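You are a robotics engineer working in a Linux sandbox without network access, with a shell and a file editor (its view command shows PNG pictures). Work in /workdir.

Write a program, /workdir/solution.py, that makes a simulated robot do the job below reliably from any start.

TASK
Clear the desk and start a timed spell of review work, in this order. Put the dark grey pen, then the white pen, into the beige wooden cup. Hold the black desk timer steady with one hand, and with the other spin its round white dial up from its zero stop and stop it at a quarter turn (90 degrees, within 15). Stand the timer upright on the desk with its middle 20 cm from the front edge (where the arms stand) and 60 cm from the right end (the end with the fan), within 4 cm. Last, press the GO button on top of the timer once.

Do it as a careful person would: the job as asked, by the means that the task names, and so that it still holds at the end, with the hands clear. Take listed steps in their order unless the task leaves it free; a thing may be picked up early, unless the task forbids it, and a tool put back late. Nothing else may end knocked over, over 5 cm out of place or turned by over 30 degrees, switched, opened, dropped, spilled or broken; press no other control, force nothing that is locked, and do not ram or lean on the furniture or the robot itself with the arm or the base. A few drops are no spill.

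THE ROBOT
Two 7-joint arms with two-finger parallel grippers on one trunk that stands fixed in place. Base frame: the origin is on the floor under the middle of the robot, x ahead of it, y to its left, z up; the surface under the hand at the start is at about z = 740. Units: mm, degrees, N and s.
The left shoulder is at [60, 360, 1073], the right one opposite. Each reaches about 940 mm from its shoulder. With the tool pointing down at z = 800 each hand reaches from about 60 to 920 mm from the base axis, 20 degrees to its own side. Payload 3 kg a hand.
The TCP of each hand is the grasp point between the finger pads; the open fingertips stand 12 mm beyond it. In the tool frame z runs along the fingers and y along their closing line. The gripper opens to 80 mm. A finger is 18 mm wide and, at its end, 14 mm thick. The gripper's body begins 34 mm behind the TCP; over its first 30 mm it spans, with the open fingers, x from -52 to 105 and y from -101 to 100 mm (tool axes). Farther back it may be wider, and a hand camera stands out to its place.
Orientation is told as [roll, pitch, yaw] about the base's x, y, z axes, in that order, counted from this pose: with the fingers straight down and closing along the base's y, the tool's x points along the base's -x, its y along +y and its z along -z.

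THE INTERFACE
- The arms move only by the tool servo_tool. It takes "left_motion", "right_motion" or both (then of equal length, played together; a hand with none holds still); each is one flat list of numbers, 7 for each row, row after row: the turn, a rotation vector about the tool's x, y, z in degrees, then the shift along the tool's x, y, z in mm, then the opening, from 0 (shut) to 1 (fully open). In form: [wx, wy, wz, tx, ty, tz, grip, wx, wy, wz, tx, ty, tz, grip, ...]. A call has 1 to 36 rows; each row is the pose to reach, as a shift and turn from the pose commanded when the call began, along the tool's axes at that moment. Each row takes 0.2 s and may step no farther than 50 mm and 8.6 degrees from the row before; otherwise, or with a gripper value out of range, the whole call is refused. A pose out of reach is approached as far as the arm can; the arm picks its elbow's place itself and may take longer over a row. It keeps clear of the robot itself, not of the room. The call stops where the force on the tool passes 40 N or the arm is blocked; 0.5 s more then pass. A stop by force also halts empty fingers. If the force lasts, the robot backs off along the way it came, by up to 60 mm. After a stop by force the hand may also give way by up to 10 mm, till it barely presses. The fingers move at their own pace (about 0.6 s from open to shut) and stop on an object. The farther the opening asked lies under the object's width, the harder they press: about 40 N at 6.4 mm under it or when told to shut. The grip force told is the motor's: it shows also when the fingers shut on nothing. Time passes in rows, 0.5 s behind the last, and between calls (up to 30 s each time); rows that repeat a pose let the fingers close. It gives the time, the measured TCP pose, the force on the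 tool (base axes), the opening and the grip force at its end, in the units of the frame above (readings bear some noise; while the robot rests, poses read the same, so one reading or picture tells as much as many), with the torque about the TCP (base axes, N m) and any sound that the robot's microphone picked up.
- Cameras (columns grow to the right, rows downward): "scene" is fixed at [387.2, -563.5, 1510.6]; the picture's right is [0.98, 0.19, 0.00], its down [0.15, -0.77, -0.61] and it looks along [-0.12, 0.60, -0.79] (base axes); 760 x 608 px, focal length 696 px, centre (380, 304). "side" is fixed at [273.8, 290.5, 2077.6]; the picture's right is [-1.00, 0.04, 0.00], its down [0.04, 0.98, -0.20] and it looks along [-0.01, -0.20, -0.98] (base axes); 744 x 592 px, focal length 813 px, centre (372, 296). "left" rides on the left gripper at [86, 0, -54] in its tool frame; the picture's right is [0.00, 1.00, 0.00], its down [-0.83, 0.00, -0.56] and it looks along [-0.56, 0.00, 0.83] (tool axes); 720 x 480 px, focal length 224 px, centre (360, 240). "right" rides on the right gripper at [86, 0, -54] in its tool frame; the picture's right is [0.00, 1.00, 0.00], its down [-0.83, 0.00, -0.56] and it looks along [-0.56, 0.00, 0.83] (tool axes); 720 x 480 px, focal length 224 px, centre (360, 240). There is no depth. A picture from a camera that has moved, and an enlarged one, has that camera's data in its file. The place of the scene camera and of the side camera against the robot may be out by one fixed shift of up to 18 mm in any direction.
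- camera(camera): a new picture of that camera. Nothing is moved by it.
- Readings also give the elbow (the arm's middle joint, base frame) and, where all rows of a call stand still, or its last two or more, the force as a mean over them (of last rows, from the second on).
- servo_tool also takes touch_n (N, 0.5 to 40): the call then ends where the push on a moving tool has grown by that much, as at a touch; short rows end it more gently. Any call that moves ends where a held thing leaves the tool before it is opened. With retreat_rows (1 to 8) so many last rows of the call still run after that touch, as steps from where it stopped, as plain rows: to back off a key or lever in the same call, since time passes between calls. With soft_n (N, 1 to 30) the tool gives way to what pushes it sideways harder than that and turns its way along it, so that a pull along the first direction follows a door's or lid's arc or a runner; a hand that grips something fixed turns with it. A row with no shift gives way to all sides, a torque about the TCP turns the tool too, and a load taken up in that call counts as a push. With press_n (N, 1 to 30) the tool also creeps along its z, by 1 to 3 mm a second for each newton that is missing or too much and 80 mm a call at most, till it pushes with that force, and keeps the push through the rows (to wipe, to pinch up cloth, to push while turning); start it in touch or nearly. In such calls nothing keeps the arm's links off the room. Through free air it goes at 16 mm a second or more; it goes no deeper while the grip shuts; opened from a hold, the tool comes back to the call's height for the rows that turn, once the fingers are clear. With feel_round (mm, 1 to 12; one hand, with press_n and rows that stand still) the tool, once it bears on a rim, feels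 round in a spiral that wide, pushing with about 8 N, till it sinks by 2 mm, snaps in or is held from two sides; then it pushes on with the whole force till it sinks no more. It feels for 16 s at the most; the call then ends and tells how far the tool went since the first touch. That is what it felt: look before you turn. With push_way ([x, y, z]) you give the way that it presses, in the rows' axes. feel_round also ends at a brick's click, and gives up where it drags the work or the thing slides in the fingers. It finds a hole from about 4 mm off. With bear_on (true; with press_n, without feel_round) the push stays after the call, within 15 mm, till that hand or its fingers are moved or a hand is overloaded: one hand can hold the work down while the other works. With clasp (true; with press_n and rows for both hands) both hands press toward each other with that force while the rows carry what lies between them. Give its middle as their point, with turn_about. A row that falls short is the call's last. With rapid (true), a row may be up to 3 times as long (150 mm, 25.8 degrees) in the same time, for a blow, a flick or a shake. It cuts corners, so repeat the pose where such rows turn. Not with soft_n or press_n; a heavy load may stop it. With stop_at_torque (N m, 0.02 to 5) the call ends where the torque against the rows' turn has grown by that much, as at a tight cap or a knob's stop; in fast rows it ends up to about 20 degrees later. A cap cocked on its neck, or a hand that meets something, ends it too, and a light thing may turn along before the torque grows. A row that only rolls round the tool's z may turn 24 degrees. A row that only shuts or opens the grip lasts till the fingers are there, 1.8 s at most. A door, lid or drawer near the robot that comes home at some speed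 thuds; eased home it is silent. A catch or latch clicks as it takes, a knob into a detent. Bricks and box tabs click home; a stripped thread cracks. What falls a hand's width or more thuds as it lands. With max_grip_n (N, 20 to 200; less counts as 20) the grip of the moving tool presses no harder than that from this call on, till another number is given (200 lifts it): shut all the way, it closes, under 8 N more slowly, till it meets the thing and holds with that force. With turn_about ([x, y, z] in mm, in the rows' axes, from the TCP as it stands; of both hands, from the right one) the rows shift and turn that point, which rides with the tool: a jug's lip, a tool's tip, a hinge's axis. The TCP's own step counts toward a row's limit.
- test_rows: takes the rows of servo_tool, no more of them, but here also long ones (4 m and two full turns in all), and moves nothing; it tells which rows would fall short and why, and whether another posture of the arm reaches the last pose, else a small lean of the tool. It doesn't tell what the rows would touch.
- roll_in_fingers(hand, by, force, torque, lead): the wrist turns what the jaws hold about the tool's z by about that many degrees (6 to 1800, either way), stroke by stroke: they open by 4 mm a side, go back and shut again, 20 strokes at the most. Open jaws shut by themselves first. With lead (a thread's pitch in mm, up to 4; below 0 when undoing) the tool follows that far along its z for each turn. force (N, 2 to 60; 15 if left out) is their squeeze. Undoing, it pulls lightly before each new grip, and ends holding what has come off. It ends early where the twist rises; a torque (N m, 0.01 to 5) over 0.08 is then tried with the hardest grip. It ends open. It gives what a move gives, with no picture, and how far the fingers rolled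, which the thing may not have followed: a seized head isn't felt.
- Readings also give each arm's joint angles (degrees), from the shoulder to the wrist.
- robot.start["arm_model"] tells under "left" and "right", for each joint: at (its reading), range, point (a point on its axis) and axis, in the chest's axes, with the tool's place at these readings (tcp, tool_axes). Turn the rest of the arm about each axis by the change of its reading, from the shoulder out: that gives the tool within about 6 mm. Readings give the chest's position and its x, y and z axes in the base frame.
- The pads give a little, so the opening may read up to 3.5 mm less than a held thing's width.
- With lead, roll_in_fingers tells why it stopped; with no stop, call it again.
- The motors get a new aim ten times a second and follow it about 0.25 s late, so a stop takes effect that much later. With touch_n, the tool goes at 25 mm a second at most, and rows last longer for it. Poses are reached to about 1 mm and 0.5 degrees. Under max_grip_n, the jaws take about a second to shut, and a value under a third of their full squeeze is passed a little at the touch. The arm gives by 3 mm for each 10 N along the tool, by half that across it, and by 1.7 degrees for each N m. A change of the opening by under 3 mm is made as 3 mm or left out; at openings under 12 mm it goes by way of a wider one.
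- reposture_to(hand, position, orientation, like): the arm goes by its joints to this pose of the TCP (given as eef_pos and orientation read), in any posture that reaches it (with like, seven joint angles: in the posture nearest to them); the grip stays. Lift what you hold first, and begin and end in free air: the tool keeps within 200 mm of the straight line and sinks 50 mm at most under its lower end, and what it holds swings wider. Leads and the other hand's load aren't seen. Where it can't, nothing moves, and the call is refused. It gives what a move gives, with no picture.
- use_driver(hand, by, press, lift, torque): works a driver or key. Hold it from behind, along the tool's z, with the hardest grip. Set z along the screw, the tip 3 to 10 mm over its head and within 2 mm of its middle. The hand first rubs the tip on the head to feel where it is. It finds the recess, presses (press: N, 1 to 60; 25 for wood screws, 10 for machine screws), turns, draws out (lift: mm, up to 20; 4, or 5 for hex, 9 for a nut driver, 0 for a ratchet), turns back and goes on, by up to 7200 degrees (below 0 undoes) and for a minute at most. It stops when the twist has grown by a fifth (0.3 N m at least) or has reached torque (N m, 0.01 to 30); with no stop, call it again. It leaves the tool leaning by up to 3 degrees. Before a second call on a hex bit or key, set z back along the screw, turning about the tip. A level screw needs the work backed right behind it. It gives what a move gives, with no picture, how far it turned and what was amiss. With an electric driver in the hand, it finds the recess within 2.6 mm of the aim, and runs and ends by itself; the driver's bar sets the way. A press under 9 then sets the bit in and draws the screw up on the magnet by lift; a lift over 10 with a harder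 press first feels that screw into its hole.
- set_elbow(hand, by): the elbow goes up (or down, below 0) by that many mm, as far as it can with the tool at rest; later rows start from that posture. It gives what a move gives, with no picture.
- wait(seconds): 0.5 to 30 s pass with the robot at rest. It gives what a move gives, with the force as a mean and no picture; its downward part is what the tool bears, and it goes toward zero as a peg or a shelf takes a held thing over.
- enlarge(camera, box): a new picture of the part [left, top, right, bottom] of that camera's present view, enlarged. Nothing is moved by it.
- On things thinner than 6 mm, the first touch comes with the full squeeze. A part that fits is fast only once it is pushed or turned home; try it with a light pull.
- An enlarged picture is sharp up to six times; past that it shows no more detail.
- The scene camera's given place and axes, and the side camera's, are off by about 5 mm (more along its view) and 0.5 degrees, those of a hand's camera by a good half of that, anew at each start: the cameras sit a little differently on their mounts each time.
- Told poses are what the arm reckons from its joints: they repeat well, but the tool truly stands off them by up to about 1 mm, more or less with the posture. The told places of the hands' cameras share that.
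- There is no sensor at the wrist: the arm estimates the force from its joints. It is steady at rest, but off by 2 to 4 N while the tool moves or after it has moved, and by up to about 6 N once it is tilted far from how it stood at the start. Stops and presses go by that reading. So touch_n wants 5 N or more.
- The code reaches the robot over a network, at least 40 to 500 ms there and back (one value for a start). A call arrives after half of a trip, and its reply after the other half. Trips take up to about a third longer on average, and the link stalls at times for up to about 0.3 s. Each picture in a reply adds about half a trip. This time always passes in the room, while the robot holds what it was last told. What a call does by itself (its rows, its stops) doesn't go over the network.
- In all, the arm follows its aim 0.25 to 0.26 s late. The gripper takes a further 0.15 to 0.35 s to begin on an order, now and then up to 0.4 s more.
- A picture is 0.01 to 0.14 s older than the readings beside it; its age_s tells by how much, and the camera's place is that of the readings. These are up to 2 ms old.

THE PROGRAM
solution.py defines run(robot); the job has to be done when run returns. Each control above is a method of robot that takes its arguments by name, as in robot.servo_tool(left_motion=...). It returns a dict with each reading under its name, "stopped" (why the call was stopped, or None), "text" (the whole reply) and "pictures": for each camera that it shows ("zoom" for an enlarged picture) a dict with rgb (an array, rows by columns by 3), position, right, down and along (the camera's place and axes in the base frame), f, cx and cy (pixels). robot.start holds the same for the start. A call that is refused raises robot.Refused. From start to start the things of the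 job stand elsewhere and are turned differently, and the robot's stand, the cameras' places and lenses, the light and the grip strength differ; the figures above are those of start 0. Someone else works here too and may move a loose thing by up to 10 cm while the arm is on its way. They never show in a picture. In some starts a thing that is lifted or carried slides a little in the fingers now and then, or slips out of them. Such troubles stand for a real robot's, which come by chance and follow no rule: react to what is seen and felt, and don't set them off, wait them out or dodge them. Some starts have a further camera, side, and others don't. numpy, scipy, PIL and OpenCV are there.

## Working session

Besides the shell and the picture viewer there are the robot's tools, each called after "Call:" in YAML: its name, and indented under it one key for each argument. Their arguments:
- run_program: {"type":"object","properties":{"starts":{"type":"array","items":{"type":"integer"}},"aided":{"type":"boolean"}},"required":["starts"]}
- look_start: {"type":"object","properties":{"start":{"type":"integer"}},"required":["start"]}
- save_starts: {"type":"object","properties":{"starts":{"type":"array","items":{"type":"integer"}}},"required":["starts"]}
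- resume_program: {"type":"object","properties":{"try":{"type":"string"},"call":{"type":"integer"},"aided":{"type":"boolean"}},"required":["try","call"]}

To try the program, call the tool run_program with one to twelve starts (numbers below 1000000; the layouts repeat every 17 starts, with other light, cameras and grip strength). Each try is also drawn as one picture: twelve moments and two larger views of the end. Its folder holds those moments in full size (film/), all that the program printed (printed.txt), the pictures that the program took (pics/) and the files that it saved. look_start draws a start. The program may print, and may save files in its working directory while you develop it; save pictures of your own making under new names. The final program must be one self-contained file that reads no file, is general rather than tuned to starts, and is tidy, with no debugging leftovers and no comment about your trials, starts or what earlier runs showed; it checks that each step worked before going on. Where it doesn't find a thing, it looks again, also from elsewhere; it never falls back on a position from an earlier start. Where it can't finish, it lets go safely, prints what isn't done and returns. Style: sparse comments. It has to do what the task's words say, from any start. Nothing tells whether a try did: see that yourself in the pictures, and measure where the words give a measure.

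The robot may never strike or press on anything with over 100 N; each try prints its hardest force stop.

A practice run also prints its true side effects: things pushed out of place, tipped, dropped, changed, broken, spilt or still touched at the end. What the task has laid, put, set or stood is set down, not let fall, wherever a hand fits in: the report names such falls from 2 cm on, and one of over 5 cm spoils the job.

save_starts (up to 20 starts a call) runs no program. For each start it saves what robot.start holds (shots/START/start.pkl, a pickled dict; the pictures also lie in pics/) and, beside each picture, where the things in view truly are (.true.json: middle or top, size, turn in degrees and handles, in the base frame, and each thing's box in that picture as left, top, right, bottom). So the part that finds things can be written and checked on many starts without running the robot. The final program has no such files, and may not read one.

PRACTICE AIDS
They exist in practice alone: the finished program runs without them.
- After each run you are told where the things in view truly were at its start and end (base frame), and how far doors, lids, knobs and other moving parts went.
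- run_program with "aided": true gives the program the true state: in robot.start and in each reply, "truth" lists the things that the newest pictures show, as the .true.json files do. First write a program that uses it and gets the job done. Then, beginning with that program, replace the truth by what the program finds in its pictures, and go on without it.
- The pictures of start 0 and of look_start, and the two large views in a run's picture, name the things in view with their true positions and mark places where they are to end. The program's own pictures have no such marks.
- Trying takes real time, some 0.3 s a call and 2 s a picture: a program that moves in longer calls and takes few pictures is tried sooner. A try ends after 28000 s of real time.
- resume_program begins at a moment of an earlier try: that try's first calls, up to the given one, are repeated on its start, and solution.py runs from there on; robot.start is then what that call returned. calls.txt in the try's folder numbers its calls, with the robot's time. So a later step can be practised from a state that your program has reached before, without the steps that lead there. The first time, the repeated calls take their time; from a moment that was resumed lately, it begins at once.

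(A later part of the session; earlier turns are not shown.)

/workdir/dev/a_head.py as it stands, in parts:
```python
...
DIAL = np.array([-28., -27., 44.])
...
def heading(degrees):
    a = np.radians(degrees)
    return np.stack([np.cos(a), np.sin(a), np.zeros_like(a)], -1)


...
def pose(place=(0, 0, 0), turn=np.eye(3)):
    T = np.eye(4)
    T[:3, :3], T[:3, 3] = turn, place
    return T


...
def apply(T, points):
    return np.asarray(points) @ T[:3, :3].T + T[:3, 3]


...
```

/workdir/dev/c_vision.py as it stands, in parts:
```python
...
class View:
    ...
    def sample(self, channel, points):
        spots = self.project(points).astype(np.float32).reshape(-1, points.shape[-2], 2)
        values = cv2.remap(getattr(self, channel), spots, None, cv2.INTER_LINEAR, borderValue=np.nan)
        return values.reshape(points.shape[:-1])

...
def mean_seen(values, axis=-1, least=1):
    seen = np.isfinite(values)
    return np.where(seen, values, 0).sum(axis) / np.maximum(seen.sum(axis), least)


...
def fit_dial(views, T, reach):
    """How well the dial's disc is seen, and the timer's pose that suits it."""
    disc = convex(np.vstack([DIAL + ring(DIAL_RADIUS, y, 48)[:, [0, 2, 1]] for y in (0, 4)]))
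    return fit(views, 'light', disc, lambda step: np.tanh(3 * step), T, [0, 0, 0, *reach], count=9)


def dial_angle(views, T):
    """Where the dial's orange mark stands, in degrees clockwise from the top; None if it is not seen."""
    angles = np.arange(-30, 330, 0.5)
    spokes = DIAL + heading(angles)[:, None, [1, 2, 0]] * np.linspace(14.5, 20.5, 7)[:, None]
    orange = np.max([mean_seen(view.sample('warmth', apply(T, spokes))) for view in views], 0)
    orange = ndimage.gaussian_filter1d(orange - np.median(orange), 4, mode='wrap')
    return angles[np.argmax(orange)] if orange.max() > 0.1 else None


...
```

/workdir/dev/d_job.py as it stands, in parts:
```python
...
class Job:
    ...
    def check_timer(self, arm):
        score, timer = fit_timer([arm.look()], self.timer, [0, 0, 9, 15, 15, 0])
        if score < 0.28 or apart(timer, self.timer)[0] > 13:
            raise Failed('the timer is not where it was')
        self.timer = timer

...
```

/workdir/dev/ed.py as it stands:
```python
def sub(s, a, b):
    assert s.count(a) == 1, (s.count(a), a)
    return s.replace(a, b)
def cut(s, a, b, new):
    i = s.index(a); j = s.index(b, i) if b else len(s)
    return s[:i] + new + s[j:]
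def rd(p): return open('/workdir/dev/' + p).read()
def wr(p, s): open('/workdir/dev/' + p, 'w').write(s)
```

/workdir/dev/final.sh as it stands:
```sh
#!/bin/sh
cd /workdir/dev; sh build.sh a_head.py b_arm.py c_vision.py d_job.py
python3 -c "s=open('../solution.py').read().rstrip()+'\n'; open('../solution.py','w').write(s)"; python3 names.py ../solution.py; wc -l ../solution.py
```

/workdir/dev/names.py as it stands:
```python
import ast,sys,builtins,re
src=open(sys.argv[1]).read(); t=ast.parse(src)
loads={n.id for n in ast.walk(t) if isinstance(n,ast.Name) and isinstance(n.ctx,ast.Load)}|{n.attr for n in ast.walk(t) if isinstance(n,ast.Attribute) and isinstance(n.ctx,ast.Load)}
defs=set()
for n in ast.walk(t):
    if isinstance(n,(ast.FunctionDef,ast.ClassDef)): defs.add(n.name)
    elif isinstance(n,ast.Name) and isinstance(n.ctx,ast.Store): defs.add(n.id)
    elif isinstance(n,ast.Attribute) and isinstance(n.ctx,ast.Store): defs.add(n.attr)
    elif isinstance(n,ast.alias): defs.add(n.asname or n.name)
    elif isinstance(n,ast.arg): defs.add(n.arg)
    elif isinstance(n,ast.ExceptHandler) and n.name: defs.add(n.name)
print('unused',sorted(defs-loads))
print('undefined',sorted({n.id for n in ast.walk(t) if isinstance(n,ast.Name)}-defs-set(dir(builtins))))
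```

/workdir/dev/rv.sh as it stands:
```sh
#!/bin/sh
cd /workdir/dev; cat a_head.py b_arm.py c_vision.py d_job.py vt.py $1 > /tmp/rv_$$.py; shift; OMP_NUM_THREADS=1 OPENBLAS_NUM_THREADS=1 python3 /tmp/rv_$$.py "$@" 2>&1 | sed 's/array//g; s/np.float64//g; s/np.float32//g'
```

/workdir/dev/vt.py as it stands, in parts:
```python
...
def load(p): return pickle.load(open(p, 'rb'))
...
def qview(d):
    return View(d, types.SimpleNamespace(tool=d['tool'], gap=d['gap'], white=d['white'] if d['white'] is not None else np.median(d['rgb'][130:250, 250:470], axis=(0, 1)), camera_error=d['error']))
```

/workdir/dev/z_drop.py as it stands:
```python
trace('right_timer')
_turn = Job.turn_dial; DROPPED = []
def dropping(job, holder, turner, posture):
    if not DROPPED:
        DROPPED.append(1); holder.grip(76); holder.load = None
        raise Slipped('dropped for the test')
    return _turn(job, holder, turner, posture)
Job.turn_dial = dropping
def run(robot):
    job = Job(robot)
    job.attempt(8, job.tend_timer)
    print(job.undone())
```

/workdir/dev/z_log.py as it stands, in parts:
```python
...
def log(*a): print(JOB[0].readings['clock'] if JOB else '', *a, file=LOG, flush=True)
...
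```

View /workdir/v/dial.png

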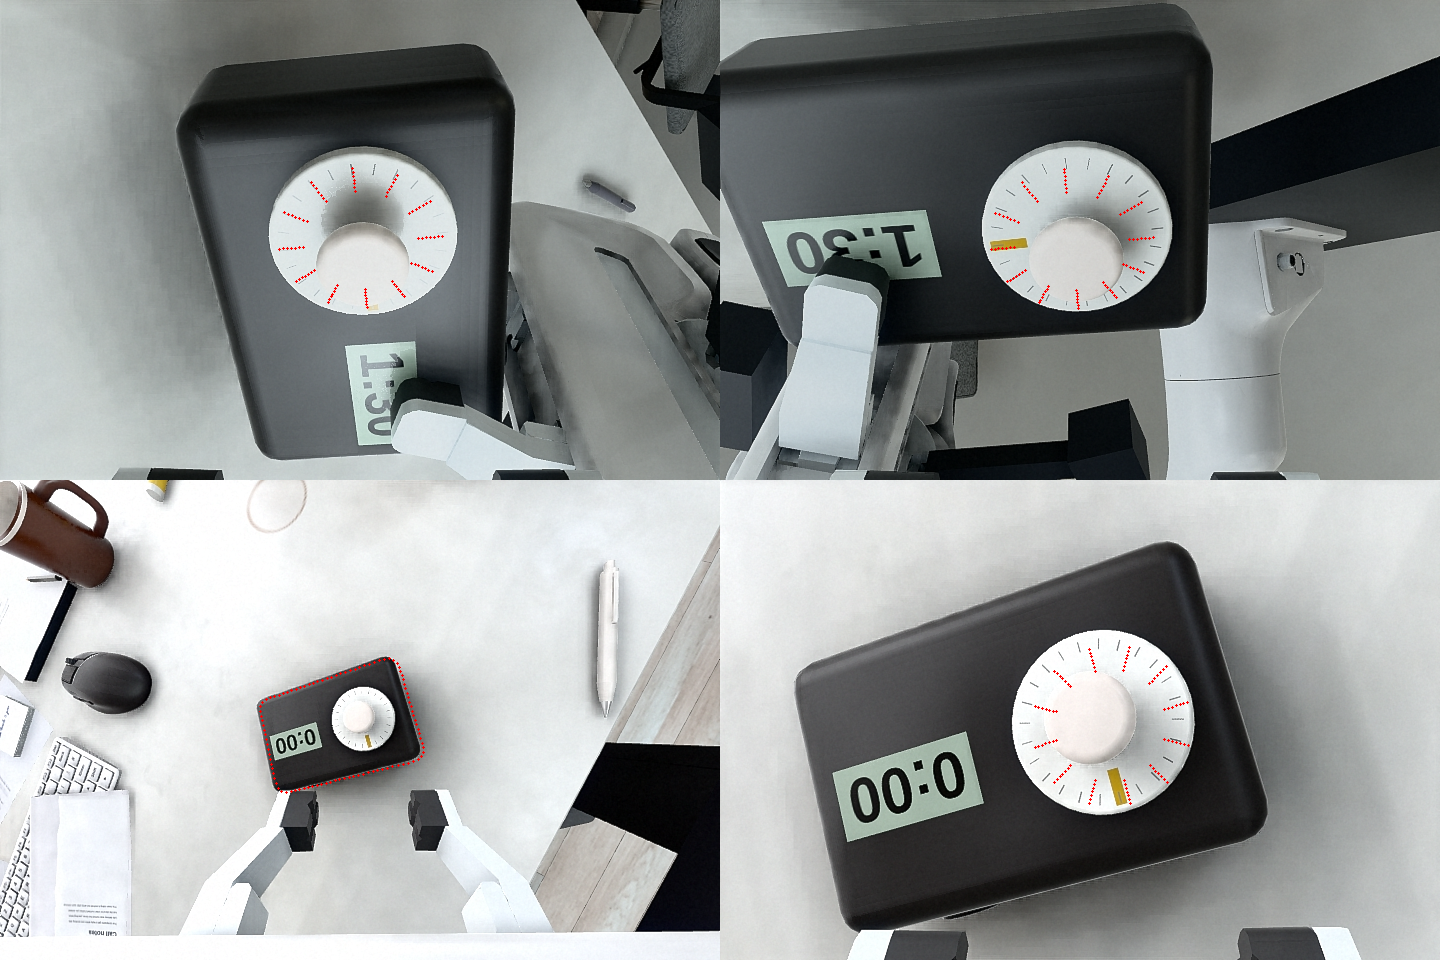

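```bash
cd /workdir/dev; cat > e11.py <<'EOF'
from ed import *
s=open('c_vision.py').read()
s=sub(s,"""    orange = np.max([mean_seen(view.sample('warmth', apply(T, spokes))) for view in views], 0)
""","""    orange = np.max([mean_seen(view.sample('warmth', apply(fit_dial([view], T, [4, 0, 4])[1], spokes)))
                     for view in views], 0)
""")
open('c_vision.py','w').write(s)
s=open('d_job.py').read()
s=sub(s,"""self.timer, [0, 0, 9, 15, 15, 0])
""","""self.timer, [0, 0, 9, 15, 15, 0], pivot=pose(turn=self.timer[:3, :3].T))
""")
open('d_job.py','w').write(s)
EOF
python3 e11.py; cat > v37.py <<'EOF'
def old(views, T):
    angles = np.arange(-30, 330, 0.5)
    spokes = DIAL + heading(angles)[:, None, [1, 2, 0]] * np.linspace(14.5, 20.5, 7)[:, None]
    orange = np.max([mean_seen(view.sample('warmth', apply(T, spokes))) for view in views], 0)
    orange = ndimage.gaussian_filter1d(orange - np.median(orange), 4, mode='wrap')
    return angles[np.argmax(orange)] if orange.max() > 0.1 else None
E=[];S=[]
for run in sorted(glob.glob('/workdir/runs/0[12]*')):
    fs=sorted(glob.glob(run+'/q*_turn_dial.pkl'))
    sets=[(fs[k:k+2],[10,10,10]) for k in range(0,len(fs)-1,2)]+[([f],[8,0,8]) for f in glob.glob(run+'/q*_look_at_dial.pkl')]
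    for f,reach in sets:
        ds=[load(x) for x in f]; views=[qview(d) for d in ds]
        if 'timer dial' not in ds[-1]['truth']: continue
        s,T=fit_dial(views,ds[-1]['timer'],reach); t=ds[-1]['truth']['timer dial']['now']
        a,b=old(views,T),dial_angle(views,T)
        S.append((round(s,2),run[14:],len(f)))
        E.append((a-t,b-t,len(f)))
        if abs(b-t)>3.5: print(f[0][14:],round(s,2),a,b,t)
E=np.array(E)
for n in (1,2): e=E[E[:,2]==n]; print(n,len(e),'mean',e.mean(0),'sd',e.std(0),'max',abs(e).max(0))
print(sorted(S)[:8])
EOF
sh rv.sh v37.py
```

```text
024_start111/q057_look_at_dial.pkl 0.52 92.0 92.0 88.3
027_start0/q039_turn_dial.pkl 0.62 9.0 9.5 3.5
1 48 mean [2.2 2.2 1. ] sd [0.6 0.5 0. ] max [3.7 3.7 1. ]
2 90 mean [-0.1 -0.2  2. ] sd [2.8 1.7 0. ] max [8.4 6.  2. ]
[((0.43), '018_start13', 2), ((0.45), '029_start3', 2), ((0.47), '029_start3', 2), ((0.49), '024_start111', 2), ((0.5), '015_start3', 2), ((0.5), '024_start111', 2), ((0.52), '014_start0', 2), ((0.52), '021_start103', 1)]
```

```bash
cd /workdir/dev; sh build.sh a_head.py b_arm.py c_vision.py d_job.py z_log.py z_drop.py; awk 'length>120{print FILENAME":"FNR": "length}' a_head.py b_arm.py c_vision.py d_job.py
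```

```text
(no output)
```

Call:
run_program:
  starts: [12,9]
  aided: true

```text
start 12: the program ran to its end; ended at 154 s after 92 calls; force stops 0; side effects: none; picture: runs/030_start12/film.png
truly, at the start (base frame, mm): pen middle [413.0, 458.0, 744.0], turned -176.0 degrees; wooden pen cup middle [522.0, -168.0, 782.0], turned 90.0 degrees; pen middle [324.0, -32.0, 745.0], turned -68.0 degrees; desk timer middle [487.0, 207.0, 782.0], turned 54.0 degrees; timer dial middle [493.0, 168.0, 784.0], turned to 0.0 degrees (shut 0.0, open 300.0); desk front strip top [420.0, 300.0, 740.0], turned -90.0 degrees; timer start button middle [505.0, 231.0, 823.0], slid to -0.0 (shut 0.0, open 2.0); rubber stamp middle [670.0, -330.0, 779.0], turned -85.0 degrees; highlighter middle [855.0, -90.0, 749.0], turned -75.0 degrees; ink pad middle [804.0, -330.0, 746.0], turned -90.0 degrees; ink pad lid middle [879.0, -330.0, 754.0], turned to 175.0 degrees (shut 0.0, open 175.0)
truly, at the end (base frame, mm): pen middle [413.0, 458.0, 744.0], turned -176.0 degrees; wooden pen cup middle [522.0, -168.0, 782.0], turned 90.0 degrees; pen middle [324.0, -32.0, 745.0], turned -68.0 degrees; desk timer middle [493.0, 0.0, 782.0], turned 40.0 degrees; timer dial middle [490.0, -39.0, 784.0], turned to 89.7 degrees (shut 0.0, open 300.0); desk front strip top [420.0, 300.0, 740.0], turned -90.0 degrees; timer start button middle [516.0, 20.0, 823.0], slid to -0.0 (shut 0.0, open 2.0); rubber stamp middle [670.0, -330.0, 779.0], turned -85.0 degrees
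truly, parts that move: timer dial turns from 0 (shut) to 300 (open) degrees: 0 at the start, 0 to 89.7 on the way, 89.7 at the end; timer start button slides from 0 (shut) to 2 (open) mm: -0 at the start, -0 to 1.2 on the way, -0 at the end; ink pad lid turns from 0 (shut) to 175 (open) degrees: 175 at the start, 175 to 175 on the way, 175 at the end; right arrow key slides from 0 (shut) to 1 (open) mm: -0 at the start, -0 to -0 on the way, -0 at the end; right shift key slides from 0 (shut) to 1 (open) mm: -0 at the start, -0 to -0 on the way, -0 at the end; enter key slides from 0 (shut) to 1 (open) mm: -0 at the start, -0 to -0 on the way, -0 at the end; right bracket key slides from 0 (shut) to 1 (open) mm: -0 at the start, -0 to -0 on the way, -0 at the end; left mouse button slides from 0 (shut) to 1 (open) mm: -0 at the start, -0 to -0 on the way, -0 at the end
Setback: dropped for the test.
['the dark grey pen into the cup', 'the white pen into the cup']

start 9: the program ran to its end; ended at 192 s after 95 calls; force stops 0; side effects: none; picture: runs/030_start9/film.png
truly, at the start (base frame, mm): pen middle [408.0, 218.0, 744.0], turned 13.0 degrees; wooden pen cup middle [363.0, -58.0, 782.0], turned 114.0 degrees; pen middle [342.0, -226.0, 745.0], turned -121.0 degrees; desk timer middle [438.0, 319.0, 782.0], turned -129.0 degrees; timer dial middle [434.0, 358.0, 784.0], turned to 0.0 degrees (shut 0.0, open 300.0); desk front strip top [420.0, 250.0, 740.0], turned -90.0 degrees; timer start button middle [419.0, 296.0, 823.0], slid to -0.0 (shut 0.0, open 2.0)
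truly, at the end (base frame, mm): pen middle [408.0, 218.0, 744.0], turned 13.0 degrees; wooden pen cup middle [363.0, -58.0, 782.0], turned 114.0 degrees; pen middle [342.0, -226.0, 745.0], turned -121.0 degrees; desk timer middle [493.0, -55.0, 782.0], turned 20.0 degrees; timer dial middle [476.0, -91.0, 784.0], turned to 88.8 degrees (shut 0.0, open 300.0); desk front strip top [420.0, 250.0, 740.0], turned -90.0 degrees; timer start button middle [521.0, -44.0, 823.0], slid to -0.0 (shut 0.0, open 2.0); rubber stamp middle [670.0, -380.0, 779.0], turned -85.0 degrees
truly, parts that move: timer dial turns from 0 (shut) to 300 (open) degrees: 0 at the start, 0 to 88.8 on the way, 88.8 at the end; timer start button slides from 0 (shut) to 2 (open) mm: -0 at the start, -0 to 1.3 on the way, -0 at the end; right arrow key slides from 0 (shut) to 1 (open) mm: -0 at the start, -0 to -0 on the way, -0 at the end; up arrow key slides from 0 (shut) to 1 (open) mm: -0 at the start, -0 to -0 on the way, -0 at the end; right shift key slides from 0 (shut) to 1 (open) mm: -0 at the start, -0 to -0 on the way, -0 at the end; quote key slides from 0 (shut) to 1 (open) mm: -0 at the start, -0 to -0 on the way, -0 at the end; enter key slides from 0 (shut) to 1 (open) mm: -0 at the start, -0 to -0 on the way, -0 at the end; control key slides from 0 (shut) to 1 (open) mm: -0 at the start, -0 to -0 on the way, -0 at the end
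Setback: dropped for the test.
['the dark grey pen into the cup', 'the white pen into the cup']
```

```bash
cd /workdir; python3 - <<'EOF'
import glob,re,numpy as np
for f in sorted(glob.glob('runs/0*/log.txt')):
    P=[[float(x) for x in m.split()] for m in re.findall(r'find_cup \S+ \[([^\]]*)\]',open(f).read())]
    if P:
        P=np.array(P); d=np.linalg.norm(P-P[0],axis=1).max()
        if d>10: print(f,round(d),P.round().tolist())
EOF
grep -c . runs/0*/log.txt | wc -l; grep -l 'cup moved\|cup is not where' runs/*/log.txt runs/*/printed.txt
```

```text
67
```

```bash
cd /workdir/dev; sh final.sh; cp ../solution.py final_v1.py
```

```text
unused ['_', '__init__', 'crest', 'foreign', 'run', 'whole']
undefined []
1388 ../solution.py
```

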